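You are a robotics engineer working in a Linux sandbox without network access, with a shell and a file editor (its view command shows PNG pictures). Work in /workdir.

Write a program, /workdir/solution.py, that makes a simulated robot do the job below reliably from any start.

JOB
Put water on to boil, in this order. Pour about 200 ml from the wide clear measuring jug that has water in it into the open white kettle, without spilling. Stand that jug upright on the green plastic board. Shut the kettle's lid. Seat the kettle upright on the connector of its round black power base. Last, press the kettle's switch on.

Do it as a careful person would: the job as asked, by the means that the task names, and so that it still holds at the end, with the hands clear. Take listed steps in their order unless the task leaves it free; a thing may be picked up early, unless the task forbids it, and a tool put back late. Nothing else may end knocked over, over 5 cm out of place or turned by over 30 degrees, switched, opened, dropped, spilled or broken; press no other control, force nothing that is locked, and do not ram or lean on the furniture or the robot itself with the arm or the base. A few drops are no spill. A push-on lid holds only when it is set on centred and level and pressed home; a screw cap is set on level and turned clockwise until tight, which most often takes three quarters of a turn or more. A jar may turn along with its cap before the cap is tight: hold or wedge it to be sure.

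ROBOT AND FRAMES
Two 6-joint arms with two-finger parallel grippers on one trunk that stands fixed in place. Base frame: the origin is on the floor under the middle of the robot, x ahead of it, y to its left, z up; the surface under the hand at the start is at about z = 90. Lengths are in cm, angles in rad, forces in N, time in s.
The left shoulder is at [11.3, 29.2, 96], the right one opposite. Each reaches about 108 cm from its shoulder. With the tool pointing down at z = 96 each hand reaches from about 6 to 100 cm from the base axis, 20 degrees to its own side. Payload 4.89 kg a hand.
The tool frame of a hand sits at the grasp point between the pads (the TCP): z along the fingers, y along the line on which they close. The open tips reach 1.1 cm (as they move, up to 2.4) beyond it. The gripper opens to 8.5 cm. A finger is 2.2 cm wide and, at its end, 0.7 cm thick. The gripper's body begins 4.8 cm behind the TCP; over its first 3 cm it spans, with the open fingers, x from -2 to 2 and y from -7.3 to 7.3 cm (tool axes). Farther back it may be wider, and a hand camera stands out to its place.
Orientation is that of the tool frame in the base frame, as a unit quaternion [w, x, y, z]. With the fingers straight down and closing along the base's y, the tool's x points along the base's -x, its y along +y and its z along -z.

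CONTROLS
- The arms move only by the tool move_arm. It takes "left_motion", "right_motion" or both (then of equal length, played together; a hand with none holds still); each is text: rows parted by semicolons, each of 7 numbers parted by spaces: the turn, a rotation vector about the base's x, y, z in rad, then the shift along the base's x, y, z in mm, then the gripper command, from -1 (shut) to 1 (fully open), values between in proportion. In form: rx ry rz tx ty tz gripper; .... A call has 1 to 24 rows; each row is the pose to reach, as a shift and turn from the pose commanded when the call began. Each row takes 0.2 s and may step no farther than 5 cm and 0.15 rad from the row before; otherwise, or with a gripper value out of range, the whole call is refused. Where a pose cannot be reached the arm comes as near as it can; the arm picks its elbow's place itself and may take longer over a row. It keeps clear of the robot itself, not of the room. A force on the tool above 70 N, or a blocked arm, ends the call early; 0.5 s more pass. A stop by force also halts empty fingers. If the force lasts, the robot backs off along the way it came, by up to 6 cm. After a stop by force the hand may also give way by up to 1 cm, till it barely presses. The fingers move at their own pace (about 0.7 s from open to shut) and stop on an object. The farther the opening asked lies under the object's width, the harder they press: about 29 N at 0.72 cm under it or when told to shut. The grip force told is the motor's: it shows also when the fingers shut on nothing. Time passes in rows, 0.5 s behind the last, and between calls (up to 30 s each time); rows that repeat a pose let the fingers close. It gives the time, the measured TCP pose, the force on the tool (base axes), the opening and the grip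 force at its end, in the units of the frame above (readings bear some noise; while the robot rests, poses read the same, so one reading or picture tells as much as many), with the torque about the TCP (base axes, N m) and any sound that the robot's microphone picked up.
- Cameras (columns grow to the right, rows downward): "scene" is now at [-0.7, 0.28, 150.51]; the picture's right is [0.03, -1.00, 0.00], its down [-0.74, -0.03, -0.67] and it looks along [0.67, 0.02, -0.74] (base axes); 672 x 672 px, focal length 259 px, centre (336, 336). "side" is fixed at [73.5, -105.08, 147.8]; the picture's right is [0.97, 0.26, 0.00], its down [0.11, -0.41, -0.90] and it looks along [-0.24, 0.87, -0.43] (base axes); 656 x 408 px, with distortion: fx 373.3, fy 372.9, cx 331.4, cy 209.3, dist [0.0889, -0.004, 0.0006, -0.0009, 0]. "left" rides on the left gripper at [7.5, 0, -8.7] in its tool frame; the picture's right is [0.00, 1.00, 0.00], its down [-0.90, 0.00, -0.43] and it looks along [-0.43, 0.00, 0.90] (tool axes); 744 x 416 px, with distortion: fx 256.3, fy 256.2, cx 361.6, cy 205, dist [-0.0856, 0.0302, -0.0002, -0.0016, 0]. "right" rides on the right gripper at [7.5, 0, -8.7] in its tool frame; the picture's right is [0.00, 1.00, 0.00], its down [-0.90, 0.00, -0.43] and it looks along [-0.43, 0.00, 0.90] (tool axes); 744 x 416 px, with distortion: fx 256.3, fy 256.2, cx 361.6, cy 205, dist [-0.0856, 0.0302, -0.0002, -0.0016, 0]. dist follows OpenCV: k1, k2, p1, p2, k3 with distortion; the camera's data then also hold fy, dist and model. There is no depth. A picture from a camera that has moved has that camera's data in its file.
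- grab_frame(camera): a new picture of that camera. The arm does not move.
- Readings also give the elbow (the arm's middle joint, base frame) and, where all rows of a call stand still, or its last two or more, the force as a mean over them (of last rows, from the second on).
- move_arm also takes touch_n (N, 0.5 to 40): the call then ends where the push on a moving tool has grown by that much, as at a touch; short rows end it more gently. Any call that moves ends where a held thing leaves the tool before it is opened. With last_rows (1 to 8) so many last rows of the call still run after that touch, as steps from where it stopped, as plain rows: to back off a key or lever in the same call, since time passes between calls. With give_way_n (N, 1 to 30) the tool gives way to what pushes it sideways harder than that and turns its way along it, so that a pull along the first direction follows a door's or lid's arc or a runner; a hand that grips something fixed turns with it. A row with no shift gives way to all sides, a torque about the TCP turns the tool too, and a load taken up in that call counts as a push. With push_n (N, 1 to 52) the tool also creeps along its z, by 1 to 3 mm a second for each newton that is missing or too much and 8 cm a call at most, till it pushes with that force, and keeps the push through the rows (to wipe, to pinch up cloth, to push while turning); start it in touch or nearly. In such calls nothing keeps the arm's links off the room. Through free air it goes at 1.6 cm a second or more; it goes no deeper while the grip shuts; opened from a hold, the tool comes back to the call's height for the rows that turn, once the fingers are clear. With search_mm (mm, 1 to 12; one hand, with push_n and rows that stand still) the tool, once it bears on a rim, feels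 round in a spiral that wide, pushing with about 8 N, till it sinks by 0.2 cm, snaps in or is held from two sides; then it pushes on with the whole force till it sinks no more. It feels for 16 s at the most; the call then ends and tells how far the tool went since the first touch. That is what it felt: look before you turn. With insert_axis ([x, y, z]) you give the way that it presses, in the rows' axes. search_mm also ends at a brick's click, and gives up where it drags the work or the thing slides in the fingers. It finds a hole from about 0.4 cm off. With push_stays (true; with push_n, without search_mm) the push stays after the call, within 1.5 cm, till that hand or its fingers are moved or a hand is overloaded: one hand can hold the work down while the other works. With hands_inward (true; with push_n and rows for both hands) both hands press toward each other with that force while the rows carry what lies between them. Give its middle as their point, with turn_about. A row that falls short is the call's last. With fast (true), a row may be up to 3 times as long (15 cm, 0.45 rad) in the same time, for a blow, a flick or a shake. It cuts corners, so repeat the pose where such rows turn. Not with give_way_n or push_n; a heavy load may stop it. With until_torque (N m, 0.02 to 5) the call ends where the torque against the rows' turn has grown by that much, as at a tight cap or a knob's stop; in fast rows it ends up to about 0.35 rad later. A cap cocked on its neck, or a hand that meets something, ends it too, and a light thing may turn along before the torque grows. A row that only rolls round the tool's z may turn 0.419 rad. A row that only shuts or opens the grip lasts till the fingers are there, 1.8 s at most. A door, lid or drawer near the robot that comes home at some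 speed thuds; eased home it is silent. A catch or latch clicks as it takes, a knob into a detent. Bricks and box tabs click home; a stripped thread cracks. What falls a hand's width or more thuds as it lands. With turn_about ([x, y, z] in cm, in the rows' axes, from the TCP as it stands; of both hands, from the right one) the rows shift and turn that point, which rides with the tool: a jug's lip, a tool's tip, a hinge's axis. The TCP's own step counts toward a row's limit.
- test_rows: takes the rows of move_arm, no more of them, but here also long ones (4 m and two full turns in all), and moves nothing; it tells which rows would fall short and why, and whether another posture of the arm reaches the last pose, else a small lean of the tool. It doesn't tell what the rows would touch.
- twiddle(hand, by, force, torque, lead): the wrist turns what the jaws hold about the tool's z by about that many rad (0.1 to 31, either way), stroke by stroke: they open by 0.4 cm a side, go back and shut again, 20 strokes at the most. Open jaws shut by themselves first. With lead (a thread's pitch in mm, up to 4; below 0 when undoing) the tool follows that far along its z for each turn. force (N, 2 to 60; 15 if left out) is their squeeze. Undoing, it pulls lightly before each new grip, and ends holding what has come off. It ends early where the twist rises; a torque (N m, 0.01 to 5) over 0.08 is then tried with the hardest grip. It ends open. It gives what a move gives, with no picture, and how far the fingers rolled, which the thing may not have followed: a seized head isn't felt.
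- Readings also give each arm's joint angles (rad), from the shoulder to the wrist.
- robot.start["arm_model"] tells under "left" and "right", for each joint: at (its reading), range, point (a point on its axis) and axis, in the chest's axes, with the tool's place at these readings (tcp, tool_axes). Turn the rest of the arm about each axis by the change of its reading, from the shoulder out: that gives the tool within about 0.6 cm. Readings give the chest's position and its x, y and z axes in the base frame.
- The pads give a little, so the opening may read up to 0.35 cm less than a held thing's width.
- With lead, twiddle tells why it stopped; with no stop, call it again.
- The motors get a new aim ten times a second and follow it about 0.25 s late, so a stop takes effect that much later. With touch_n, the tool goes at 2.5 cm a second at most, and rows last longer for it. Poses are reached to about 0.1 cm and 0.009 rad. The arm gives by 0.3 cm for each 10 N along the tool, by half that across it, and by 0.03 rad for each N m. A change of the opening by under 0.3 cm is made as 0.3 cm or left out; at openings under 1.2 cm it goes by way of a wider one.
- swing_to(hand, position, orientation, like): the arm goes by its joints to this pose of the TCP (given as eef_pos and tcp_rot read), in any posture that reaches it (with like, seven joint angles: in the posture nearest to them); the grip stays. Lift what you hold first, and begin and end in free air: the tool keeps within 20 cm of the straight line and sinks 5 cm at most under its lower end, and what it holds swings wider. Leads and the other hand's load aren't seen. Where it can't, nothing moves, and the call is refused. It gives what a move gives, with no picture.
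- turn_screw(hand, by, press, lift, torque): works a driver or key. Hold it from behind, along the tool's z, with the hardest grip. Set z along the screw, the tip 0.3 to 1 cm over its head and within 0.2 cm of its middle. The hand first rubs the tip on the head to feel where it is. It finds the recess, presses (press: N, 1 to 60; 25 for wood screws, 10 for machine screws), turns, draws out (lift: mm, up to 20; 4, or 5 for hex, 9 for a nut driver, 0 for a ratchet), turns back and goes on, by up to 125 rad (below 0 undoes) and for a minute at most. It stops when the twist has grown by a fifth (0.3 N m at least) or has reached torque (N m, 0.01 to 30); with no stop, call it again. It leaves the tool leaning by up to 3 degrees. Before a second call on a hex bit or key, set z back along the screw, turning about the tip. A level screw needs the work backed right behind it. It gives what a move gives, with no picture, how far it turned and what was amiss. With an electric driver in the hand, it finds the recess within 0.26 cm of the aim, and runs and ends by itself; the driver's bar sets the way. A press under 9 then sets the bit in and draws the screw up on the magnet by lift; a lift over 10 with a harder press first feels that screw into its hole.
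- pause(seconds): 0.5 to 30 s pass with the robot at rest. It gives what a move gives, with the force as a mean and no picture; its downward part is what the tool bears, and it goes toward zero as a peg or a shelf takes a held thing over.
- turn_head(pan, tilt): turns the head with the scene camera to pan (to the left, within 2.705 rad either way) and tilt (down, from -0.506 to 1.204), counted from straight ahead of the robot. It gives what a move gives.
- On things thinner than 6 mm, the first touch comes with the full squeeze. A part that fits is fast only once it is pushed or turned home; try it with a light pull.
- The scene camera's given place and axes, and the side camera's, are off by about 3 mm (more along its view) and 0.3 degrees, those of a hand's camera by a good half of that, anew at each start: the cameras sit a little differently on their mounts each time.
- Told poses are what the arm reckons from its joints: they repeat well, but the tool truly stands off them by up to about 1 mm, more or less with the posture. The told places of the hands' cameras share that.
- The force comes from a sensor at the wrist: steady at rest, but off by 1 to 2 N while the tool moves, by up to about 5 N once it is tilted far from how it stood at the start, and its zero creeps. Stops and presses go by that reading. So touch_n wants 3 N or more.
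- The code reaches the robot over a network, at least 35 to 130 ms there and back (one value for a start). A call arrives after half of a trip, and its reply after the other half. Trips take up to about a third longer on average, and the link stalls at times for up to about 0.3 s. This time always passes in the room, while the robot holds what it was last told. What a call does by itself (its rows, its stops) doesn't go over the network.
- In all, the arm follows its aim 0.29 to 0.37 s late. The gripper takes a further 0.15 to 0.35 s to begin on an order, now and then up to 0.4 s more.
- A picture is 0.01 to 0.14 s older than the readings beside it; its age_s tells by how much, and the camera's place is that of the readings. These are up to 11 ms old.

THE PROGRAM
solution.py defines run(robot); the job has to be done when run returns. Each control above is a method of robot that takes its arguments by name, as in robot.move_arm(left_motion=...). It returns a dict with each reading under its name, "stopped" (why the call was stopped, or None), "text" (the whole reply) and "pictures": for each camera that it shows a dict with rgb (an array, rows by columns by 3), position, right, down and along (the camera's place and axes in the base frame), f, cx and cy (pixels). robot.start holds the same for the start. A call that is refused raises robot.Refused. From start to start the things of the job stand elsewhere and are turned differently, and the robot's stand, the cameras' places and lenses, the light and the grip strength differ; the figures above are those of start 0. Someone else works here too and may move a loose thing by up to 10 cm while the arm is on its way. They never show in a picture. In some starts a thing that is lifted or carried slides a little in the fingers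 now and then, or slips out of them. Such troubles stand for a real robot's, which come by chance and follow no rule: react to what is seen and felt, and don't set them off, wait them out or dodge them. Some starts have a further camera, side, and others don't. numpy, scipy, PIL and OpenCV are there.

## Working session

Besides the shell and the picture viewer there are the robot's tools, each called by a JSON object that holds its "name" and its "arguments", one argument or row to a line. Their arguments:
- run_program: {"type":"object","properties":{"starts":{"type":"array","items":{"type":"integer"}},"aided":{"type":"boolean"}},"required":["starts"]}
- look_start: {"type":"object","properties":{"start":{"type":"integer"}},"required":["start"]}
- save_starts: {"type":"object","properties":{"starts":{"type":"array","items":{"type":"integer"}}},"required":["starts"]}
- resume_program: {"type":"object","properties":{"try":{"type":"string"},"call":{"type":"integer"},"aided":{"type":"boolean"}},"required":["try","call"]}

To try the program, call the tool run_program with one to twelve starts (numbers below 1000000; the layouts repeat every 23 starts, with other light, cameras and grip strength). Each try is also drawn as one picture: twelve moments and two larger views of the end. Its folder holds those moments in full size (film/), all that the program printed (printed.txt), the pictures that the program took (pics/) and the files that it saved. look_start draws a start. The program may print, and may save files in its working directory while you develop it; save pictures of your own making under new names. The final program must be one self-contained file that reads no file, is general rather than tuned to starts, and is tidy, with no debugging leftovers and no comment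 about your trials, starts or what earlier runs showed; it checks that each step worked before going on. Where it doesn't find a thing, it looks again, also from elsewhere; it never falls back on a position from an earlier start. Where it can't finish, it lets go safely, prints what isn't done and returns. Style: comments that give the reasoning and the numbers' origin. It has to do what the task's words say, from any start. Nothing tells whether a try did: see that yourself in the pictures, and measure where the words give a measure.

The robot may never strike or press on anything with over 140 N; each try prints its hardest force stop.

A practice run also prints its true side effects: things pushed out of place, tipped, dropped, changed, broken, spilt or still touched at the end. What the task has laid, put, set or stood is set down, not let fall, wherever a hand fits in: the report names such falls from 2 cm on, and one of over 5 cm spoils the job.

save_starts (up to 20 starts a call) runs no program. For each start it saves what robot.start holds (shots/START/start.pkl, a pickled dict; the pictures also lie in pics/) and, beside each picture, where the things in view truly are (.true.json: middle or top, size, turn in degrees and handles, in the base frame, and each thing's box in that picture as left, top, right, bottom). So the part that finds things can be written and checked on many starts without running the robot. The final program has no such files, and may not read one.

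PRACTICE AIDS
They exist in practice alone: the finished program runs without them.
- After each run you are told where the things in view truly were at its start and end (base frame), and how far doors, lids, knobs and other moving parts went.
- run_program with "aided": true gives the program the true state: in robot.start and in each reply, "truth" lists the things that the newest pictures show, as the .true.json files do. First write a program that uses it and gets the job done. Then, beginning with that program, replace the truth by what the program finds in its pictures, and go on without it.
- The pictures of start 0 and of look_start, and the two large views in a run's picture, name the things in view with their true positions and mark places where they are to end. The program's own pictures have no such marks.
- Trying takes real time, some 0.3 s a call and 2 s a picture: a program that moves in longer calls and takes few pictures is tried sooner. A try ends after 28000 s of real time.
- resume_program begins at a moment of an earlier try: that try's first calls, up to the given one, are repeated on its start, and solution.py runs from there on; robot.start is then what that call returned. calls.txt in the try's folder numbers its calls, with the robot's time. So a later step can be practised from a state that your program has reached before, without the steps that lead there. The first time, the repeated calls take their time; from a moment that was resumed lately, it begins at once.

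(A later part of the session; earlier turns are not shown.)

```bash
cd /workdir; cat src/a_geometry.py src/b_arm.py
```

```text
import itertools
from dataclasses import dataclass
from functools import partial

import cv2
import numpy as np
from scipy.optimize import least_squares
from scipy.spatial.transform import Rotation

rad = np.radians
UP = np.array([0.0, 0.0, 1.0])
COUNTER = 90.0  # height of the counter top


class Unfinished(Exception):
    """A step cannot be done; the message says why."""


# ---------------------------------------------------------------- poses
# A pose is a 4 x 4 matrix in the base frame (cm); a path is a stack of poses.

def unit(v):
    return v / np.linalg.norm(v, axis=-1, keepdims=True)


def heading(yaw):
    return np.stack([np.cos(yaw), np.sin(yaw), np.zeros_like(yaw, float)], -1)


def wrap(angle):
    return (angle + np.pi) % (2 * np.pi) - np.pi


def pose(at=(0, 0, 0), turn=(0, 0, 0)):
    """The pose at a point, turned by a rotation vector."""
    T = np.eye(4)
    T[:3, :3] = Rotation.from_rotvec(np.array(turn, float)).as_matrix()
    T[:3, 3] = at
    return T


def upright(at, yaw):
    return pose(at, (0, 0, yaw))


def leaning(at, yaw, tilt):
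    """An upright pose tipped toward its -x; arrays give a path."""
    angles = np.stack(np.broadcast_arrays(yaw, -np.asarray(tilt)), -1)
    T = np.tile(np.eye(4), (*angles.shape[:-1], 1, 1))
    T[..., :3, :3], T[..., :3, 3] = Rotation.from_euler("ZY", angles).as_matrix(), at
    return T


def yaw_of(T):
    return np.arctan2(T[1, 0], T[0, 0])


def tilt_of(T):
    return np.arccos(np.clip(T[2, 2], -1, 1))


def shifted(T, by):
    return pose(by) @ T


def backed(T, by):
    """The tool pose drawn back along its fingers."""
    return T @ pose((0, 0, -by))


def placed(T, points):
    """Points given in the frame T (a pose or a path), in the base frame."""
    return np.asarray(points, float) @ np.swapaxes(T[..., :3, :3], -1, -2) + T[..., None, :3, 3]


def point(T, p):
    return T[:3, :3] @ np.asarray(p, float) + T[:3, 3]


def tool_pose(at, yaw, pitch, roll=0.0):
    """Fingers heading along yaw, pitched down; at roll 0 they close level, the camera on top."""
    h = heading(yaw)
    z = h * np.cos(pitch) - UP * np.sin(pitch)
    x = h * np.sin(pitch) + UP * np.cos(pitch)
    T = pose(at)
    T[:3, :3] = np.c_[x, np.cross(z, x), z]
    return T @ pose(turn=(0, 0, roll))


def turn_between(A, B):
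    return Rotation.from_matrix(B[..., :3, :3] @ np.swapaxes(A[..., :3, :3], -1, -2)).as_rotvec()


def gap(A, B):
    """Distance and angle between two poses."""
    return (np.linalg.norm(B[..., :3, 3] - A[..., :3, 3], axis=-1),
            np.linalg.norm(turn_between(A, B), axis=-1))


def blend(A, B, share):
    T = pose(A[:3, 3] + share * (B[:3, 3] - A[:3, 3]), share * turn_between(A, B))
    T[:3, :3] = T[:3, :3] @ A[:3, :3]
    return T


def line(*poses):
    """The straight path through these poses, in steps fine enough to check for collisions."""
    path = [poses[0]]
    for A, B in zip(poses, poses[1:]):
        distance, angle = gap(A, B)
        n = int(max(distance / 2.5, angle / 0.1)) + 1
        path += [blend(A, B, k / n) for k in range(1, n + 1)]


def ring(radius, z, n, start=0.0, end=2 * np.pi):
    return radius * heading(start + (np.arange(n) + 0.5) * (end - start) / n) + z * UP


def balls(a, b, radius, n):
    """A rod from a to b as n balls: rows of x, y, z, radius."""
    return np.c_[np.linspace(a, b, n), np.full(n, radius)]


# ---------------------------------------------------------------- the arms
# Link lengths and joint ranges are those of robot.start["arm_model"]. The formulas are for the right
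# arm; the left one is its mirror image. Only the posture of the start (elbow up, wrist bent down) is
# used, so that move_arm can play every path and the links go where they were planned to go.
ARM_FOOT = np.array([6.0, -42.0, 96.0])
UPPER_ARM, FOREARM, WRIST_OFFSET, WRIST_LINK, HAND = 42.5, 39.2, 13.4, 10.0, 24.2
# The ranges less a margin; the elbow stays bent and the wrist away from its two singular positions.
JOINT_LOW = np.array([-2.0, -1.55, 0.25, -1.08, 0.35, -3.0])
JOINT_HIGH = np.array([2.0, 1.85, 2.72, 4.69, 2.75, 3.0])
MIRROR = {"right": np.eye(4), "left": np.diag([1.0, -1.0, 1.0, 1.0])}

# The hand camera in the tool frame: columns are the picture's right, its down and the line of sight.
CAMERA = np.array([[0, -0.9029, -0.4297, 7.5], [1, 0, 0, 0], [0, -0.4297, 0.9029, -8.7], [0, 0, 0, 1.0]])

# The hand as balls in the tool frame: wrist and gripper body, knuckles, then the camera on its stalk.
HAND_BALLS = np.vstack([balls((0, 0, -26.2), (0, 0, -9.2), 4.5, 6),
                        balls((0, -5, -7.5), (0, 5, -7.5), 2.6, 2),
                        balls((8.3, -2, -10.3), (8.3, 2, -10.3), 2.5, 2)])


def forward(hand, q):
    """Tool poses for rows of joint angles, and the links as balls (upper arm first)."""
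    u = heading(q[:, 0])
    v = np.cross(UP, u)

    def lean(angle):
        return UP * np.cos(angle)[:, None] + u * np.sin(angle)[:, None]

    pitch = q[:, 1] + q[:, 2] - q[:, 3]
    link = lean(pitch + np.pi / 2)
    elbow = ARM_FOOT + UPPER_ARM * lean(q[:, 1])
    wrist = elbow + FOREARM * lean(q[:, 1] + q[:, 2])
    z = v * np.cos(q[:, 4:5]) - lean(pitch) * np.sin(q[:, 4:5])
    x = -link * np.cos(q[:, 5:6]) - np.cross(z, link) * np.sin(q[:, 5:6])
    T = np.tile(np.eye(4), (len(q), 1, 1))
    T[:, :3] = np.stack([x, np.cross(z, x), z, wrist + WRIST_OFFSET * v + WRIST_LINK * link + HAND * z], -1)
    # The upper arm runs 13.8 cm beside the plane of the forearm; radii as the pictures show them.
    rods = [(ARM_FOOT + 4 * v, ARM_FOOT + 16 * v, 6.3, 3), (ARM_FOOT + 13.8 * v, elbow + 13.8 * v, 5.7, 9),
            (elbow + 2 * v, elbow + 15 * v, 6.0, 3), (elbow + 0.7 * v, wrist + 0.7 * v, 4.5, 9),
            (wrist - 1.3 * v, wrist + WRIST_OFFSET * v, 4.4, 4),
            (wrist + WRIST_OFFSET * v - link, wrist + WRIST_OFFSET * v + WRIST_LINK * link, 4.4, 3)]
    centres = np.concatenate([np.linspace(a, b, n, axis=1) for a, b, _, n in rods], 1)
    radii = np.concatenate([np.full(n, r) for _, _, r, n in rods])
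    return MIRROR[hand] @ T @ MIRROR[hand], centres @ MIRROR[hand][:3, :3], radii


def inverse(hand, path):
    """Joint angles along a path, or None if the arm cannot follow it without a jump."""
    T = MIRROR[hand] @ np.reshape(path, (-1, 4, 4)) @ MIRROR[hand]
    x, z = T[:, :3, 0], T[:, :3, 2]
    w = T[:, :3, 3] - HAND * z - ARM_FOOT
    with np.errstate(invalid="ignore", divide="ignore"):
        pan = np.arctan2(w[:, 1], w[:, 0]) - np.arcsin(WRIST_OFFSET / np.hypot(w[:, 0], w[:, 1]))
        u = heading(pan)
        bend = np.arccos((z * np.cross(UP, u)).sum(1))
        pitch = np.arctan2(-(z * u).sum(1), -z[:, 2])
        link = u * np.cos(pitch)[:, None] - UP * np.sin(pitch)[:, None]
        w = w - WRIST_LINK * link
        out, up = (w * u).sum(1), w[:, 2]
        elbow = np.arccos((out ** 2 + up ** 2 - UPPER_ARM ** 2 - FOREARM ** 2) / (2 * UPPER_ARM * FOREARM))
        lift = np.arctan2(out, up) - np.arctan2(FOREARM * np.sin(elbow), UPPER_ARM + FOREARM * np.cos(elbow))
        roll = np.arctan2(-(x * np.cross(z, link)).sum(1), -(x * link).sum(1))
        q = np.c_[pan, lift, elbow, wrap(lift + elbow - pitch - 1.8) + 1.8, bend, roll]
        smooth = (np.abs(np.diff(q, axis=0)) < 0.45).all()
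        return q if smooth and (q > JOINT_LOW).all() and (q < JOINT_HIGH).all() else None


def finger_balls(opening):
    """Pads and the links behind them, which stand 3.2 cm out from the pads' faces."""
    half = opening / 2
    return np.array([[0, side * (half + out), z, r] for side in (-1, 1)
                     for out, z, r in ((0.4, 1.2, 1.2), (0.5, -0.6, 1.3), (1.7, -3.0, 1.8))])


def arm_balls(hand, q, opening):
    """The whole arm as balls along rows of joint angles: centres and radii."""
    T, centres, radii = forward(hand, q)
    tool = np.vstack([HAND_BALLS, finger_balls(opening)])
    return np.concatenate([centres, placed(T, tool[:, :3])], 1), np.r_[radii, tool[:, 3]]


def camera_pose(eye, target, yaw):
    """The tool pose that puts the camera at eye, the picture's top toward yaw. The target is to show
    a little above the picture's middle, since the fingers are in its lower half."""
    along = unit(target - eye)
    down = -unit(heading(yaw) - along * (along @ heading(yaw)))
    T = pose(eye)
    T[:3, :3] = np.c_[np.cross(down, along), down, along]
    T = T @ pose(turn=(-0.15, 0, 0)) @ np.linalg.inv(CAMERA)
    T[:3, :3] = Rotation.from_matrix(T[:3, :3]).as_matrix()
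    return T


# ---------------------------------------------------------------- obstacles
# An obstacle is a function that gives the distance of points from it (below zero inside).

def box(low, high, frame=np.eye(4)):
    middle, half, back = np.add(high, low) / 2, np.subtract(high, low) / 2, np.linalg.inv(frame)

    def distance(p):
        d = np.abs(p @ back[:3, :3].T + back[:3, 3] - middle) - half
        return np.linalg.norm(np.maximum(d, 0), axis=-1) + np.minimum(d.max(-1), 0)
    return distance


def cone(frame, foot_radius, top_radius, height):
    def distance(p):
        d = (p - frame[:3, 3]) @ frame[:3, :3]
        out = np.hypot(d[..., 0], d[..., 1]) - np.interp(d[..., 2], (0, height), (foot_radius, top_radius))
        over = np.abs(d[..., 2] - height / 2) - height / 2
        return np.hypot(np.maximum(out, 0), np.maximum(over, 0)) + np.minimum(np.maximum(out, over), 0)
    return distance


def cluster(centres, radii):
    def distance(p):
        squares = (p ** 2).sum(-1)[..., None] - 2 * p @ centres.T + (centres ** 2).sum(-1)
        return (np.sqrt(np.maximum(squares, 0)) - radii).min(-1)
    return distance


def clearance(obstacles, centres, radii):
    return min(((distance(centres) - radii).min() for distance in obstacles), default=np.inf)


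def arm_clearance(hand, q, opening, obstacles, touched=()):
    """Least distance of the arm from the obstacles and from itself; the fingers may meet `touched`."""
    centres, radii = arm_balls(hand, q, opening)
    fingers = len(finger_balls(0))
    tool = len(HAND_BALLS) + fingers

    def between(a, b):
        return (np.linalg.norm(centres[:, a, None] - centres[:, None, b], axis=-1)
                - radii[a, None] - radii[b]).min()

    # The first four balls are the shoulder, which stays where it is; the forearm ends with the 24th.
    return min(clearance(obstacles, centres[:, 4:], radii[4:]),
               clearance(touched, centres[:, 4:-fingers], radii[4:-fingers]),
               between(slice(-tool, None), slice(0, 24)) + 0.5, between(slice(24, -tool), slice(0, 12)) + 0.5)


def joint_line(*stations):
    return np.vstack([np.linspace(a, b, int(np.abs(b - a).max() / 0.05) + 2)
                      for a, b in zip(stations, stations[1:])])


def plan_way(hand, start, goal, opening, obstacles):
    """Joint angles of a free way between two postures: straight, else over a way point; or None."""
    ends = min(arm_clearance(hand, q[None], opening, obstacles) for q in (start, goal))
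    needed = min(2.5, ends - 0.3)
    lifted = []
    for q in (start, goal):
        T = forward(hand, q[None])[0][0]
        higher = (inverse(hand, shifted(T, (-back, 0, up))) for up, back in ((8, 0), (16, 0), (16, 8), (26, 8)))
        lifted.append([[]] + [[h[0]] for h in higher if h is not None])
    ways = [[start, *a, *b, goal] for a in lifted[0] for b in lifted[1]]
    dice = np.random.default_rng(0)
    for _ in range(300):
        via = np.clip((start + goal) / 2 + dice.normal(0, 0.45, 6), JOINT_LOW + 0.05, JOINT_HIGH - 0.05)
        a, b = (options[dice.integers(len(options))] for options in lifted)
        ways.append([start, *a, via, *b, goal])
    # The two last joints move little mass, so they count for less.
    ways.sort(key=lambda w: np.abs(np.diff(w, axis=0) * (1, 1, 1, 0.7, 0.5, 0.3)).max(1).sum() + 0.1 * len(w))
    for way in ways:
        q = joint_line(*way)
        if all(arm_clearance(hand, part, opening, obstacles) >= needed for part in (q[::6], q)):
            return q
    return None


class Link:
    """The calls to the robot, with the latest readings and what was heard."""

    def __init__(self, robot):
        self.robot, self.reply, self.clicks = robot, dict(robot.start), 0

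    def call(self, name, **arguments):
        try:
            reply = getattr(self.robot, name)(**arguments)
        except self.robot.Refused as refusal:
            raise Unfinished(f"the robot refused {name}: {refusal}") from refusal
        self.reply.update(reply)
        self.clicks += any(text.startswith("heard") and "click" in text for text in reply["text"].splitlines())
        return reply


class Arm:
    """One arm: plays paths and keeps the latest readings."""

    def __init__(self, link, hand):
        self.link, self.hand = link, hand
        self.opening = min(self.read("gripper_width"), 8.5)

    def read(self, name):
        return self.link.reply[f"{self.hand}_{name}"]

    @property
    def pose(self):
        w, x, y, z = self.read("tcp_rot")
        return pose(self.read("eef_pos"), Rotation.from_quat([x, y, z, w]).as_rotvec())

    @property
    def joints(self):
        return np.delete(self.read("joint angles"), 2)  # the third of the seven readings is a blank

    def body(self):
        centres, radii = arm_balls(self.hand, self.joints[None], self.read("gripper_width"))
        return centres[0], radii

    def play(self, rows, **options):
        """One call of move_arm; rows are (turn, shift) from where the tool stands."""
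        grip = self.opening / 4.25 - 1
        text = "; ".join(" ".join(f"{x:.5f}" for x in (*turn, *(10 * np.asarray(shift)), grip))
                         for turn, shift in rows)
        return self.link.call("move_arm", **{f"{self.hand}_motion": text}, **options)

    def grip(self, opening):
        self.opening = opening
        self.play([((0, 0, 0), (0, 0, 0))])
        return self.read("gripper_width")

    def follow(self, path, step=4.0, turn=0.13, **options):
        """Play a path at up to `step` cm and `turn` rad a row. False if the arm stopped short of its end."""
        distance, angle = gap(path[:-1], path[1:])
        progress = np.r_[0, np.cumsum(np.maximum(distance / step, angle / turn) + 1e-9)]
        # The arm rests between calls, so each call speeds up and slows down over two rows.
        for start, end in itertools.pairwise(np.linspace(0, progress[-1], int(progress[-1] / 21.9) + 2)):
            n = max(int(np.ceil(end - start)) + 2, 3)
            speed = np.minimum(np.minimum(np.arange(1, n + 1), np.arange(n, 0, -1)), 3)
            marks = np.interp(start + (end - start) * np.cumsum(speed) / speed.sum(),
                              progress, np.arange(len(path)))
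            here = self.pose
            poses = [blend(path[int(m)], path[min(int(m) + 1, len(path) - 1)], m % 1) for m in marks]
            reply = self.play([(turn_between(here, T), T[:3, 3] - here[:3, 3]) for T in poses], **options)
            distance, angle = gap(self.pose, poses[-1])
            if reply["stopped"] or distance > 0.6 or angle > 0.04:
                return False
        return True

    def go(self, *poses, **options):
        return self.follow(line(self.pose, *poses), **options)
```

```bash
cd /workdir; cat src/c_things.py src/d_vision.py
```

```text
# ---------------------------------------------------------------- the things
# Shapes were measured in close pictures taken from known camera poses. A thing's frame has its origin
# under its axis, x toward its handle and z up; so both vessels pour toward -x.
JUG_HEIGHT, JUG_RADIUS, JUG_FOOT, JUG_LIP = 14.55, 6.07, 5.1, np.array([-7.1, 0.0, 14.5])
KETTLE_HEIGHT, KETTLE_RADIUS, KETTLE_FOOT = 19.6, 6.05, 7.95
HINGE, LID_OPEN = np.array([6.05, 0.0, 19.8]), rad(82)
SWITCH_YAW = rad(-60)  # the switch is a lever at the foot, this far round from the handle
SWITCH = 11.3 * heading(SWITCH_YAW) + 2.6 * UP
BASE_RADIUS, BASE_DISH, BASE_HEIGHT, BASE_SEAT = 8.9, 7.7, 2.3, 1.9
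BOARD_SIZE = np.array([38.0, 26.0, 1.1])

JUG_BALLS = np.vstack([np.c_[ring(r, z, 14), np.full(14, 0.5)] for r, z in ((4.6, 0.4), (4.9, 5), (5.2, 9.5), (5.6, 14))]
                      + [balls((-5.2, 0, 11.5), (-6.6, 0, 14.1), 0.5, 3), balls((9.5, 0, 4), (9.5, 0, 13), 1.2, 4)])
KETTLE_BALLS = np.vstack([np.c_[ring(r, z, 16), np.full(16, 0.6)] for r, z in ((7.1, 0.6), (6.7, 7), (6.1, 13), (5.4, 19.5))]
                         + [balls((8.5, 0, 3.9), (11.8, 0, 5), 1.3, 3), balls((12.3, 0, 7), (12.1, 0, 17), 1.3, 4),
                            balls((-7.4, 0, 19), (0, 0, 22), 0.8, 2), [[*(SWITCH - 0.4 * UP), 1.3]]])


def jug_obstacles(jug):
    return [cone(jug, JUG_FOOT, JUG_RADIUS, JUG_HEIGHT), box((-7, -1.2, 2.8), (10.4, 1.2, 14), jug)]


def lid_pose(kettle, angle):
    """The frame in the middle of the lid's underside."""
    return kettle @ pose(HINGE, (0, angle, 0)) @ pose((-HINGE[0], 0, 0))


def kettle_obstacles(kettle, lid_angle):
    lid = lid_pose(kettle, lid_angle)
    return [cone(kettle, KETTLE_FOOT + 0.1, KETTLE_RADIUS, KETTLE_HEIGHT),
            cone(lid @ pose((0, 0, -0.7)), 6.1, 6.1, 1.7), cone(lid, 2, 2, 2.9),
            box((-8, -1.5, 17), (0, 1.5, 19.6), kettle), box((0, -1.2, 2.7), (13.6, 1.2, 19.2), kettle),
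            box((0, -1.5, 0), (12.8, 1.5, 3), kettle @ upright((0, 0, 0), SWITCH_YAW))]


def kitchen_obstacles(corner):
    """The room, measured from the counter's back left corner, and the robot's own trunk."""
    blocks = [
        ((-77, -300, -90), (0, 0, 0)),  # counter
        ((-48, -300, 0), (-33, 0, 9.8)),  # the row of mugs and crockery
        ((-33, -300, 0), (-24, -89, 8)), ((-33, -62, 0), (-25, 0, 5)),  # food and small things behind them
        ((-22, -300, 0), (0, -93, 30)),  # pitcher and bottles
        ((-28, -51, 0), (0, 0, 40)), ((-22, -55, 15), (-10, -50, 37)),  # blender and paper towels
        ((-31.5, -60, 51.3), (0, 0, 200)),  # wall cupboard
        ((0, -300, -90), (50, 100, 200)),  # wall
        ((-60, -300, 0), (0, -150, 38))]  # sink, tap and drying rack
    return [box(low, high, pose(corner)) for low, high in blocks] + [
        box((-30, -55, 0), (22, 55, 81)), cone(pose((-9, 0, 0)), 3, 3, 150), box((-13, -9, 148), (4, 9, 165))]


def load_clearance(shape, path, obstacles):
    return clearance(obstacles, placed(path, shape[:, :3]), shape[:, 3])


# ---------------------------------------------------------------- pictures
class Picture:
    """A camera's picture. `screens` are the balls (centres, radii) that may hide things in it."""

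    def __init__(self, data, screens):
        self.rgb = np.asarray(data["rgb"], np.float32)
        self.eye = np.array(data["position"], float)
        self.axes = np.array([data["right"], data["down"], data["along"]], float)
        self.focal = np.array([data["f"], data.get("fy", data["f"])])
        self.centre = np.array([data["cx"], data["cy"]])
        self.distortion = data.get("dist", np.zeros(5))
        self.screens = screens
        self.fields = {}

    def project(self, points):
        p = (points - self.eye) @ self.axes.T
        x, y = np.clip(np.moveaxis(p[..., :2] / np.maximum(p[..., 2:], 1e-3), -1, 0), -9, 9)
        k1, k2, p1, p2, k3 = self.distortion
        r = x * x + y * y
        gain = 1 + r * (k1 + r * (k2 + r * k3)) + 2 * (p1 * y + p2 * x)
        return np.stack([x * gain + p2 * r, y * gain + p1 * r], -1) * self.focal + self.centre

    def shows(self, points):
        pixels = self.project(points)
        inside = ((pixels > 2) & (pixels < np.array(self.rgb.shape[1::-1]) - 3)).all(-1)
        return inside & in_sight(self.eye, points, *self.screens)

    def edges(self, channel, blur):
        """The gradient, scaled by the strongest one nearby: near 1 on any clear edge, whatever the light."""
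        if (channel, blur) not in self.fields:
            image = cv2.GaussianBlur(channel(self.rgb), (0, 0), blur)
            slope = np.dstack([cv2.Sobel(image, cv2.CV_32F, *order) / 8 for order in ((1, 0), (0, 1))])
            strongest = cv2.dilate(np.linalg.norm(slope, axis=2), np.ones((2 * round(blur + 1) + 1,) * 2))
            # The added floor, about three times the grain's gradient, keeps even areas near zero.
            self.fields[channel, blur] = slope / (strongest[..., None] + np.float32(1.5 / blur))
        return self.fields[channel, blur]


def in_sight(eye, points, centres, radii):
    """Whether the lines from the eye to the points miss all balls; those at the eye itself are its mount."""
    apart = np.linalg.norm(centres - eye, axis=1)
    centres, radii, apart = (a[apart > radii + 2] for a in (centres, radii, apart))
    along = unit(points - eye) @ (centres - eye).T
    hit = (along > 0) & (along < np.linalg.norm(points - eye, axis=-1)[:, None]) & (apart ** 2 - along ** 2 < radii ** 2)
    return ~hit.any(1)


def sample(image, pixels):
    return cv2.remap(image, pixels.astype(np.float32), None, cv2.INTER_LINEAR)


def brightness(rgb):
    return rgb.mean(-1)


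def greenness(rgb):
    return rgb[..., 1] - (rgb[..., 0] + rgb[..., 2]) / 2


# ---------------------------------------------------------------- outlines
# A thing is found by laying its outline over the pictures. An outline has a row for each of its points:
# place (3), direction (3), polarity and weight. Seen from the camera the thing lies to the left of the
# direction; the polarity tells whether it is brighter there than to the right, darker, or either.
BRIGHT, DARK, EITHER = 1, -1, 0


def edge(points, polarity, weight=1.0):
    """A sharp edge through these points."""
    n = len(points)
    return np.c_[points, unit(np.gradient(points, axis=0)), np.full(n, polarity), np.full(n, weight)]


def tube(axis, radii, eye, polarity, weight=1.0):
    """The two sides of a round body with these radii about the points of its axis, as the eye sees them."""
    radii = np.broadcast_to(radii, len(axis))[:, None]
    step = np.gradient(axis, axis=0)
    ahead = unit(step)
    taper = np.gradient(radii, axis=0) / np.linalg.norm(step, axis=1, keepdims=True)
    height = ((eye - axis) * ahead).sum(1, keepdims=True)
    out = eye - axis - height * ahead
    # The line of sight grazes the body this far round from the side that faces the eye.
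    cosine = (radii + taper * height) / np.linalg.norm(out, axis=1, keepdims=True)
    sine = np.sqrt(np.maximum(1 - cosine ** 2, 0))
    sides = []
    for side in (1, -1):
        spoke = cosine * unit(out) + side * sine * np.cross(ahead, unit(out))
        sides.append(np.c_[axis + radii * spoke, side * unit(ahead + taper * spoke),
                           np.full(len(axis), polarity), weight * (sine > 0.1)])
    return np.vstack(sides)


def polyline(corners, step=0.8):
    corners = np.array(corners, float)
    marks = np.r_[0, np.cumsum(np.linalg.norm(np.diff(corners, axis=0), axis=1))]
    return np.transpose([np.interp(np.arange(step / 2, marks[-1], step), marks, axis) for axis in corners.T])


def spouted_rim(radius, z, reach, width):
    """A rim that is drawn out toward -x into a spout, in the shape of a bell curve."""
    angle = np.linspace(-np.pi, np.pi, 60, endpoint=False)
    angle -= 0.35 * np.sin(angle)  # closer steps at the spout
    return (radius + reach * np.exp(-(angle / width) ** 2))[:, None] * heading(angle + np.pi) + z * UP


def unhidden(parts, eye, solids):
    """The parts of an outline, less what the thing's own solids hide."""
    rows = np.vstack(parts)
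    rays = rows[:, :3] + unit(eye - rows[:, :3]) * np.arange(0.8, 22, 0.8)[:, None, None]
    seen = rows[:, 7] > 0
    for distance in solids:
        seen &= distance(rays).min(0) > 0
    return rows[seen]


def jug_outline(eye, round_only=False):
    axis = np.linspace((0, 0, 0.6), (0, 0, 11), 14)
    body = [tube(axis, np.interp(axis[:, 2], (0, JUG_HEIGHT), (JUG_FOOT, JUG_RADIUS - 0.06)), eye, BRIGHT, 0.7),
            edge(ring(JUG_FOOT, 0.15, 36), BRIGHT, 0.7)]
    if not round_only:
        # The handle is a strap, 2.3 cm wide and 1 cm thick, so its breadth depends on the view.
        bar = polyline([(6.3, 0, 13.65), (8.55, 0, 13.3), (9.6, 0, 11.9), (9.5, 0, 9), (9.3, 0, 3.5)], 0.6)
        facing = unit(np.cross(np.gradient(bar, axis=0), eye - bar))[:, 1]
        body.append(tube(bar, np.sqrt(0.25 + 1.07 * facing ** 2), eye, BRIGHT))
    rim = spouted_rim(JUG_RADIUS, JUG_HEIGHT, 0 if round_only else 1.2, 0.3)
    return np.vstack([edge(rim, BRIGHT),
                      unhidden(body, eye, [cone(np.eye(4), JUG_FOOT - 0.3, JUG_RADIUS - 0.4, JUG_HEIGHT)])])


def kettle_outline(eye, round_only=False, lid_angle=0.0):
    """The white wall ends 1.9 cm over the counter, on a black foot; the mouth is dark, lid or no lid."""
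    axis = np.linspace((0, 0, 2.2), (0, 0, 18), 20)
    parts = [tube(axis, np.interp(axis[:, 2], (2, KETTLE_HEIGHT), (KETTLE_FOOT, KETTLE_RADIUS)), eye, BRIGHT),
             edge(ring(KETTLE_FOOT - 0.1, 1.9, 56), BRIGHT),
             edge(spouted_rim(5.5, KETTLE_HEIGHT + 0.1, 0 if round_only else 2.0, 0.28), DARK, 0.7)]
    solids = [cone(pose((0, 0, 1.9)), KETTLE_FOOT - 0.4, KETTLE_RADIUS - 0.5, KETTLE_HEIGHT - 2.2)]
    if not round_only:
        bar = polyline([(6.8, 0, 17.95), (9.5, 0, 18), (11.3, 0, 17.4), (12.05, 0, 15.8), (12.5, 0, 7),
                        (11.65, 0, 5.15), (10.3, 0, 4.05), (8.2, 0, 4.05)])
        lid = lid_pose(np.eye(4), lid_angle)
        parts += [tube(bar, 1.1, eye, EITHER, 0.8), edge(placed(lid, ring(5.85, 0, 44)), EITHER, 0.6)]
        solids.append(cone(lid, 5.5, 5.5, 0.6))
    return unhidden(parts, eye, solids)


def base_outline(eye):
    """Black on dark stone: whether an edge is light or dark depends on what it mirrors."""
    foot = unhidden([edge(ring(BASE_RADIUS, 0.3, 48), EITHER, 0.5)], eye,
                    [cone(np.eye(4), BASE_RADIUS - 0.2, BASE_RADIUS - 0.2, BASE_HEIGHT)])
    return np.vstack([edge(ring(radius, BASE_HEIGHT, 56), EITHER) for radius in (BASE_RADIUS, BASE_DISH)] + [foot])


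def board_outline(eye):
    """Its frame lies in its top. The corners are rounded, and left out."""
    corners = np.array([(1, 1, 0), (-1, 1, 0), (-1, -1, 0), (1, -1, 0)]) * BOARD_SIZE / 2
    return np.vstack([edge(polyline([a, b], 1.0)[2:-2], BRIGHT) for a, b in zip(corners, np.roll(corners, -1, 0))])


def kitchen_outline(eye):
    """The top of the stone upstand, the counter's left end, the gleam along its front, the cupboard's side."""
    lines = [((-1, -140, 7.7), (-1, -10, 7.7), DARK), ((-10, 0, 0), (-76, 0, 0), DARK),
             ((-75.5, 0, 0), (-75.5, -100, 0), BRIGHT), ((-76.5, 0, 0), (-76.5, -100, 0), DARK),
             ((-30.6, -59.2, 51.8), (0, -59.2, 51.8), BRIGHT),
             ((-30.6, -59.2, 52), (-30.6, -59.2, 80), DARK), ((0, -58.7, 52), (0, -58.7, 80), BRIGHT)]
    return np.vstack([edge(polyline([a, b], 1.5), polarity) for a, b, polarity in lines])


def matcher(outline, near, pictures, blur, channel=brightness):
    """A function that rates poses close to `near`, from about 0 (clutter) to 1 (every edge in its place)."""
    views = []
    for picture in pictures:
        rows = outline(point(np.linalg.inv(near), picture.eye))
        rows = rows[picture.shows(placed(near, rows[:, :3]))]
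        if len(rows):
            start, end = (picture.project(placed(near, rows[:, :3] + s * rows[:, 3:6])) for s in (0, 0.05))
            views.append((picture, rows, unit(end - start + 1e-9)))
    # A few points may match by chance, so a small part of an outline cannot rate high.
    total = sum(rows[:, 7].sum() for _, rows, _ in views) + 10

    def rate(poses):
        ratings = np.zeros(len(poses))
        for picture, rows, direction in views:
            slope = sample(picture.edges(channel, blur), picture.project(placed(poses, rows[:, :3])))
            across = slope[..., 0] * direction[:, 1] - slope[..., 1] * direction[:, 0]
            along = (slope * direction).sum(-1)
            right = np.where(rows[:, 6], across * rows[:, 6], np.abs(across))
            ratings += (np.maximum(right, 0) ** 2 - np.where(rows[:, 6], 0.5, 1) * along ** 2) @ rows[:, 7]
        return ratings / total
    return rate


def refine(outline, guess, pictures, spread, channel=brightness, pivot=(0, 0, 0)):
    """The best pose near a guess, and its rating. `spread` tells how far it may be off: three shifts
    along its own axes and three turns about the pivot. Each round draws tries like the last one's best."""
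    dice = np.random.default_rng(0)
    mean, scatter = np.zeros(6), np.eye(6)

    def poses(tries):
        moves = np.tile(np.eye(4), (len(tries), 1, 1))
        moves[:, :3, :3] = Rotation.from_rotvec((tries * spread)[:, 3:]).as_matrix()
        moves[:, :3, 3] = (tries * spread)[:, :3] + pivot
        return guess @ moves @ pose(-np.array(pivot))

    for blur in (2.0, 2.0, 2.0, 1.0, 1.0, 1.0, 1.0):
        rate = matcher(outline, poses(mean[None])[0], pictures, blur, channel)
        tries = dice.multivariate_normal(mean, scatter, 70 * np.count_nonzero(spread))
        # The small penalty keeps the guess in those directions that the pictures do not show.
        best = tries[np.argsort(0.002 * (tries ** 2).sum(1) - rate(poses(tries)))[:len(tries) // 12]]
        mean, scatter = best.mean(0), 1.3 * np.cov(best.T) + 0.05 * scatter
    return poses(mean[None])[0], rate(poses(mean[None]))[0]


def rating(hit):
    return hit[1]


def scan(outline, low, high, z, yaws, pictures, channel=brightness, keep=3):
    """The most promising upright poses in a rectangle, each from a tile of its own."""
    offsets = np.array([pose((x, y, 0)) for x in np.arange(-4, 4, 0.5) for y in np.arange(-4, 4, 0.5)])
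    found = []
    for x, y, yaw in itertools.product(*(np.arange(a + 4, b + 4, 8) for a, b in zip(low, high)), yaws):
        near = upright((x, y, z), yaw)
        ratings = matcher(outline, near, pictures, 2.0, channel)(offsets @ near)
        found.append((offsets[ratings.argmax()] @ near, ratings.max()))
    return [at for at, _ in sorted(found, key=rating)[-keep:]]


def find_vessel(outline, low, high, z, pictures):
    """Search a rectangle for a vessel: first for its round body, then for the turn of handle and spout."""
    body = partial(outline, round_only=True)
    hits = [refine(body, at, pictures, (0.5, 0.5, 0, 0, 0, 0)) for at in scan(body, low, high, z, [0], pictures)]
    at = max(hits, key=rating)[0]
    turned = [upright(at[:3, 3], yaw) for yaw in rad(np.arange(0, 360, 6))]
    at = max(turned, key=lambda T: matcher(outline, T, pictures, 2.0)(T[None])[0])
    return refine(outline, at, pictures, (0.3, 0.3, 0, 0, 0, 0.06))


def find_round(outline, low, high, pictures):
    """Search a rectangle of the counter for a thing whose turn is known or does not matter."""
    return max((refine(outline, at, pictures, (0.6, 0.6, 0, 0, 0, 0))
                for at in scan(outline, low, high, COUNTER, [0], pictures)), key=rating)


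def find_board(low, high, pictures):
    """The board is near the greenest patch of its size in the first picture; its edges do the rest."""
    z = COUNTER + BOARD_SIZE[2]
    grid = np.stack(np.meshgrid(*map(np.arange, np.subtract(low, 15), np.add(high, 15)), z, indexing="ij"), -1)[:, :, 0]
    green = cv2.GaussianBlur(sample(greenness(pictures[0].rgb), pictures[0].project(grid)), (0, 0), 9)
    middle = grid[np.unravel_index(green.argmax(), green.shape)][:2]
    hits = scan(board_outline, middle - 4, middle + 4, z, rad(np.arange(0, 180, 5)), pictures, greenness, 2)
    return max((refine(board_outline, at, pictures, (0.7, 0.7, 0, 0, 0, 0.04), greenness) for at in hits), key=rating)
```

```bash
cd /workdir; cat src/e_plans.py src/f_water.py
```

```text
# ---------------------------------------------------------------- plans
APPROACH = 9.0  # the fingers come in straight from this far
OPENING = 4.5  # leaves a good centimetre on each side of a handle
LIFT = 3.0
SAFE = 0.7  # the least clearance: what the arm's model and a sighting may be off together


def handle_grip(wall, z, pitch, roll):
    """The top bar of a handle between the pads, the finger tips against the wall below it.

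    The tips then bear the weight's turning moment, which the pads' friction alone would not hold.
    Nearly shut, they reach 2.3 cm beyond the TCP, and their corners lie 1.1 cm to its side.
    """
    return tool_pose((wall + 2.3 * np.cos(pitch) + 1.1 * np.sin(pitch), 0, z), np.pi, pitch, roll)


@dataclass(eq=False)
class Vessel:
    name: str
    balls: np.ndarray
    outline: callable
    bar: float  # the handle's width as the gripper reads it
    lean: float  # its tilt while it is carried
    grips: list  # the best first


# Tipped by 30 degrees the jug hangs right under the hand, and the hand points nearly straight down, so it
# can turn the jug anywhere. Only from some 700 ml on would that spill.
JUG = Vessel("the jug", JUG_BALLS, jug_outline, 2.15, rad(30),
             [handle_grip(5.65, 12.6, rad(pitch), 0) for pitch in (55, 65, 45, 75)])
# With the camera under the hand, it shows the kettle's foot and what lies below it.
KETTLE = Vessel("the kettle", KETTLE_BALLS, kettle_outline, 2.3, 0.0,
                [handle_grip(6.0, 16.9, rad(pitch), roll) for roll in (np.pi, 0) for pitch in (60, 50, 70)])


def room_for(hand, path, opening, obstacles, touched=()):
    """The arm's clearance along a path of the tool; far below zero if it cannot follow the path."""
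    q = inverse(hand, path)
    return -99 if q is None else arm_clearance(hand, q, opening, obstacles, touched)


def room_to_take(hand, vessel, at, grip, obstacles):
    """Clearance for coming in and lifting; the same holds for setting down and drawing back."""
    tool = at @ grip
    return room_for(hand, line(backed(tool, APPROACH), tool, shifted(tool, LIFT * UP)), OPENING, obstacles)


def room_to_carry(hand, vessel, path, grip, obstacles):
    room = room_for(hand, path @ grip, vessel.bar, obstacles)
    return room if room < SAFE else min(room, load_clearance(vessel.balls, path, obstacles))


def routes(start, goal, lean, bypass):
    """Paths of a held vessel between two poses, turning either way: (cost, path), the cheapest first.

    Besides the straight one there are paths that go over the crockery, or round the point `bypass`.
    """
    # Tipping about the middle of the foot lowers its edge, 5 cm out; the vessel rises by as much.
    a, b = (T[:3, 3] + 5 * max(np.sin(lean) - np.sin(tilt_of(T)), 0) * UP for T in (start, goal))
    high = max(a[2], b[2], COUNTER + 11.5 + 5 * np.sin(lean))
    over_a, over_b = np.r_[a[:2], high], np.r_[b[:2], high]
    tracks = [[a, b], [a, over_a, over_b, b]]
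    if bypass is None:
        # The gap at the wall is entered from the front, sinking, to stay under the cupboard.
        tracks += [[a, over_a, over_b - (28, side, 0), over_b - (short, side / 2, 0), b]
                   for short in (5, 12) for side in (0, 8)]
    else:
        first, last = (np.arctan2(*(p - bypass)[1::-1]) for p in (a, b))
        sweep = wrap(last - first)
        for sweep in (sweep, sweep - 2 * np.pi * np.sign(sweep)):
            for radius in (18, 24):
                arc = bypass + radius * heading(first + sweep * np.linspace(0.2, 0.9, 6))
                tracks.append([a, *np.c_[arc[:, :2], np.full(6, high)], b])
    turn = wrap(yaw_of(goal) - yaw_of(start))
    found = []
    for track in map(np.array, tracks):
        marks = np.r_[0, np.cumsum(np.linalg.norm(np.diff(track, axis=0), axis=1) + 1e-6)]
        for sweep in (turn, turn - 2 * np.pi * np.sign(turn)):
            share = np.linspace(0, 1, int(max(marks[-1] / 2.5, abs(sweep) / 0.1)) + 2)
            at = np.transpose([np.interp(share * marks[-1], marks, axis) for axis in track.T])
            # What slips beyond the counter's front edge, near x = 35, would fall to the floor.
            cost = marks[-1] + 10 * abs(sweep) + 4 * max(0, 39 - track[:, 0].min())
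            found.append((cost, leaning(at, yaw_of(start) + share * sweep, lean)))
    return sorted(found, key=lambda route: route[0])


def tightness(room):
    """What little clearance costs, in centimetres of detour."""
    return 10 * max(0, 2.5 - room) + 100 * max(0, 1.3 - room)


def best_route(hand, vessel, start, goal, grip, obstacles, bypass=None):
    """The cheapest route with room enough: (cost, path), or None."""
    best = None
    for cost, path in routes(start, goal, vessel.lean, bypass):
        if best and cost > best[0] - 15:
            break
        if inverse(hand, path @ grip) is not None:
            path = np.concatenate([line(start, path[0])[:-1], path, line(path[-1], goal)[1:]])
            room = room_to_carry(hand, vessel, path, grip, obstacles)
            if room >= SAFE and (not best or cost + tightness(room) < best[0]):
                best = cost + tightness(room), path
    return best


def pour_path(kettle, yaw, tilts, wet):
    """Jug poses for these tilts. From the tilt `wet` on, the lip stays over the kettle's mouth.

    The stream leaves the lip forward by about 1.5 cm, so the lip stands that far short of the middle.
    Below `wet` the jug draws back, as its body would else swing down into the kettle.
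    """
    dry = np.maximum(0, 1 - tilts / wet)[:, None]
    # The jug's underside falls away from the lip, and has to pass over the kettle's spout.
    height = 2.2 + np.maximum(0, 5.0 / np.tan(np.maximum(tilts, wet)) - 0.8)[:, None]
    lip = kettle[:3, 3] + (1.5 + 14 * dry) * heading(yaw) + (KETTLE_HEIGHT + height + 2 * dry) * UP
    return leaning(lip, yaw, tilts) @ pose(-JUG_LIP)


def plan_pour(hand, start, grip, kettle, wet, obstacles):
    """Ways to bring the held jug to the kettle and pour, the cheapest first: (cost, yaw, route)."""
    found = []
    # The open lid stands at the handle's side, so the jug comes from the side of the spout.
    for yaw in yaw_of(kettle) + np.pi + rad(np.arange(-44, 45, 11)):
        pour = pour_path(kettle, yaw, np.arange(JUG.lean, rad(85), rad(4)), wet)
        room = room_to_carry(hand, JUG, pour, grip, obstacles)
        route = room >= SAFE and best_route(hand, JUG, start, pour[0], grip, obstacles, kettle[:3, 3])
        if route:
            found.append((route[0] + tightness(room), yaw, route[1]))
    return sorted(found, key=lambda option: option[0])


def plan_set_down(hand, vessel, start, grip, goals, obstacles, bypass=None, usable=None):
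    """The cheapest route to just over one of the goals (cost, pose): (cost, goal, route), or None."""
    best = None
    bounds = [cost + np.linalg.norm((goal - start)[:2, 3]) + 10 * abs(wrap(yaw_of(goal) - yaw_of(start)))
              for cost, goal in goals]
    for k in np.argsort(bounds):
        cost, goal = goals[k]
        if best and bounds[k] > best[0] - 30:
            break
        room = room_to_take(hand, vessel, goal, grip, obstacles)
        route = room >= SAFE and best_route(hand, vessel, start, shifted(goal, LIFT * UP), grip, obstacles, bypass)
        if route:
            cost += route[0] + tightness(room)
            if (not best or cost < best[0]) and (not usable or usable(goal)):
                best = cost, goal, route[1]
    return best


def board_spots(board):
    """Places for the jug: the board's middle, or along it, yet short of the grip hole at one end."""
    return [(5 * abs(along), upright(point(board, (along, 0, 0)), yaw))
            for along in (0, -4, 4, -8, 8) for yaw in rad(np.arange(0, 360, 15))]


def base_spots(base):
    """The kettle on its base, with both its handle and its switch turned toward the robot."""
    return [(abs(yaw - 215), upright(point(base, BASE_SEAT * UP), rad(yaw))) for yaw in range(160, 271, 10)]


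def counter_spots(corner, near):
    """Places in the counter's free front strip, for setting a vessel down on the way."""
    return [(abs(aside), upright((corner[0] - 64, near[1, 3] + aside, COUNTER), yaw))
            for aside in (0, -7, 7, -14, 14, -28, 28) for yaw in rad(np.arange(0, 360, 30))]


def fingertip_paths(tips, facing, pitches):
    """Tool paths that lead the tips of the shut fingers along these points, in various orientations."""
    for pitch, turn, roll in itertools.product(pitches, (0, 30, -30, 60, -60), (180, 0, 90, -90)):
        yield line(*(backed(tool_pose(tip, facing + rad(turn), rad(pitch), rad(roll)), 2.4) for tip in tips))


def views(hand, target, distance, elevations):
    """Joint angles from which the hand's camera looks at a point, with the tool poses."""
    for elevation, azimuth, roll in itertools.product(rad(elevations), rad(np.arange(0, 360, 30)), (0, np.pi)):
        eye = target + distance * (np.cos(elevation) * heading(azimuth) + np.sin(elevation) * UP)
        tool = camera_pose(eye, target, azimuth + roll)
        q = inverse(hand, tool)
        if q is not None:
            yield q[0], tool, eye


# ---------------------------------------------------------------- the water
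# The wrist's force sensor drifts by as much as 200 ml weigh, so the water is measured by sight. The inside
# of the jug is a cone on a flat floor; the water fills it up to a level plane.
JUG_FLOOR, JUG_BORE, JUG_TAPER = 0.5, 4.85, 0.062  # the floor's height, the radius at z = 0 and its growth


def volume_below(up, level):
    """The millilitres in the jug below the plane `up` . p = level, summed over thin slices."""
    z, thickness = np.linspace(JUG_FLOOR, JUG_HEIGHT, 200, endpoint=False, retstep=True)
    z += thickness / 2
    radius = JUG_BORE + JUG_TAPER * z
    chord = np.clip((up[2] * z - level) / (np.hypot(up[0], up[1]) * radius + 1e-9), -1, 1)
    return (radius ** 2 * (np.arccos(chord) - chord * np.sqrt(1 - chord ** 2))).sum() * thickness


def retained(tilt):
    """What stays in the jug at a tilt: all that lies below its lip."""
    up = leaning((0, 0, 0), 0, tilt)[2, :3]
    return volume_below(up, up @ JUG_LIP)


def tilt_for(volume):
    tilts = rad(np.arange(90, 0, -1))
    return np.interp(volume, [retained(tilt) for tilt in tilts], tilts)


def shore_outline(eye, up, level):
    """Where the water meets the wall, as far as it is seen through the jug's mouth."""
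    spoke = ring(1, 0, 90)
    slope = spoke @ up
    z = (level - JUG_BORE * slope) / (up[2] + JUG_TAPER * slope)
    rows = edge((JUG_BORE + JUG_TAPER * z)[:, None] * spoke + z[:, None] * UP, EITHER)
    crossing = rows[:, :3] + (eye - rows[:, :3]) * ((JUG_HEIGHT - z) / (eye[2] - z))[:, None]
    return rows[(z > JUG_FLOOR + 0.8) & (np.hypot(crossing[:, 0], crossing[:, 1]) < JUG_RADIUS - 0.6)]


def shore_ratings(jug, picture, volumes):
    """How well the picture of the tipped jug shows a shore line for each of these volumes."""
    up = jug[2, :3]
    levels = np.linspace(-5, 12, 100)
    levels = np.interp(volumes, [volume_below(up, level) for level in levels], levels)
    return np.array([matcher(partial(shore_outline, up=up, level=level), jug, [picture], 1.0)(jug[None])[0]
                     for level in levels])
```

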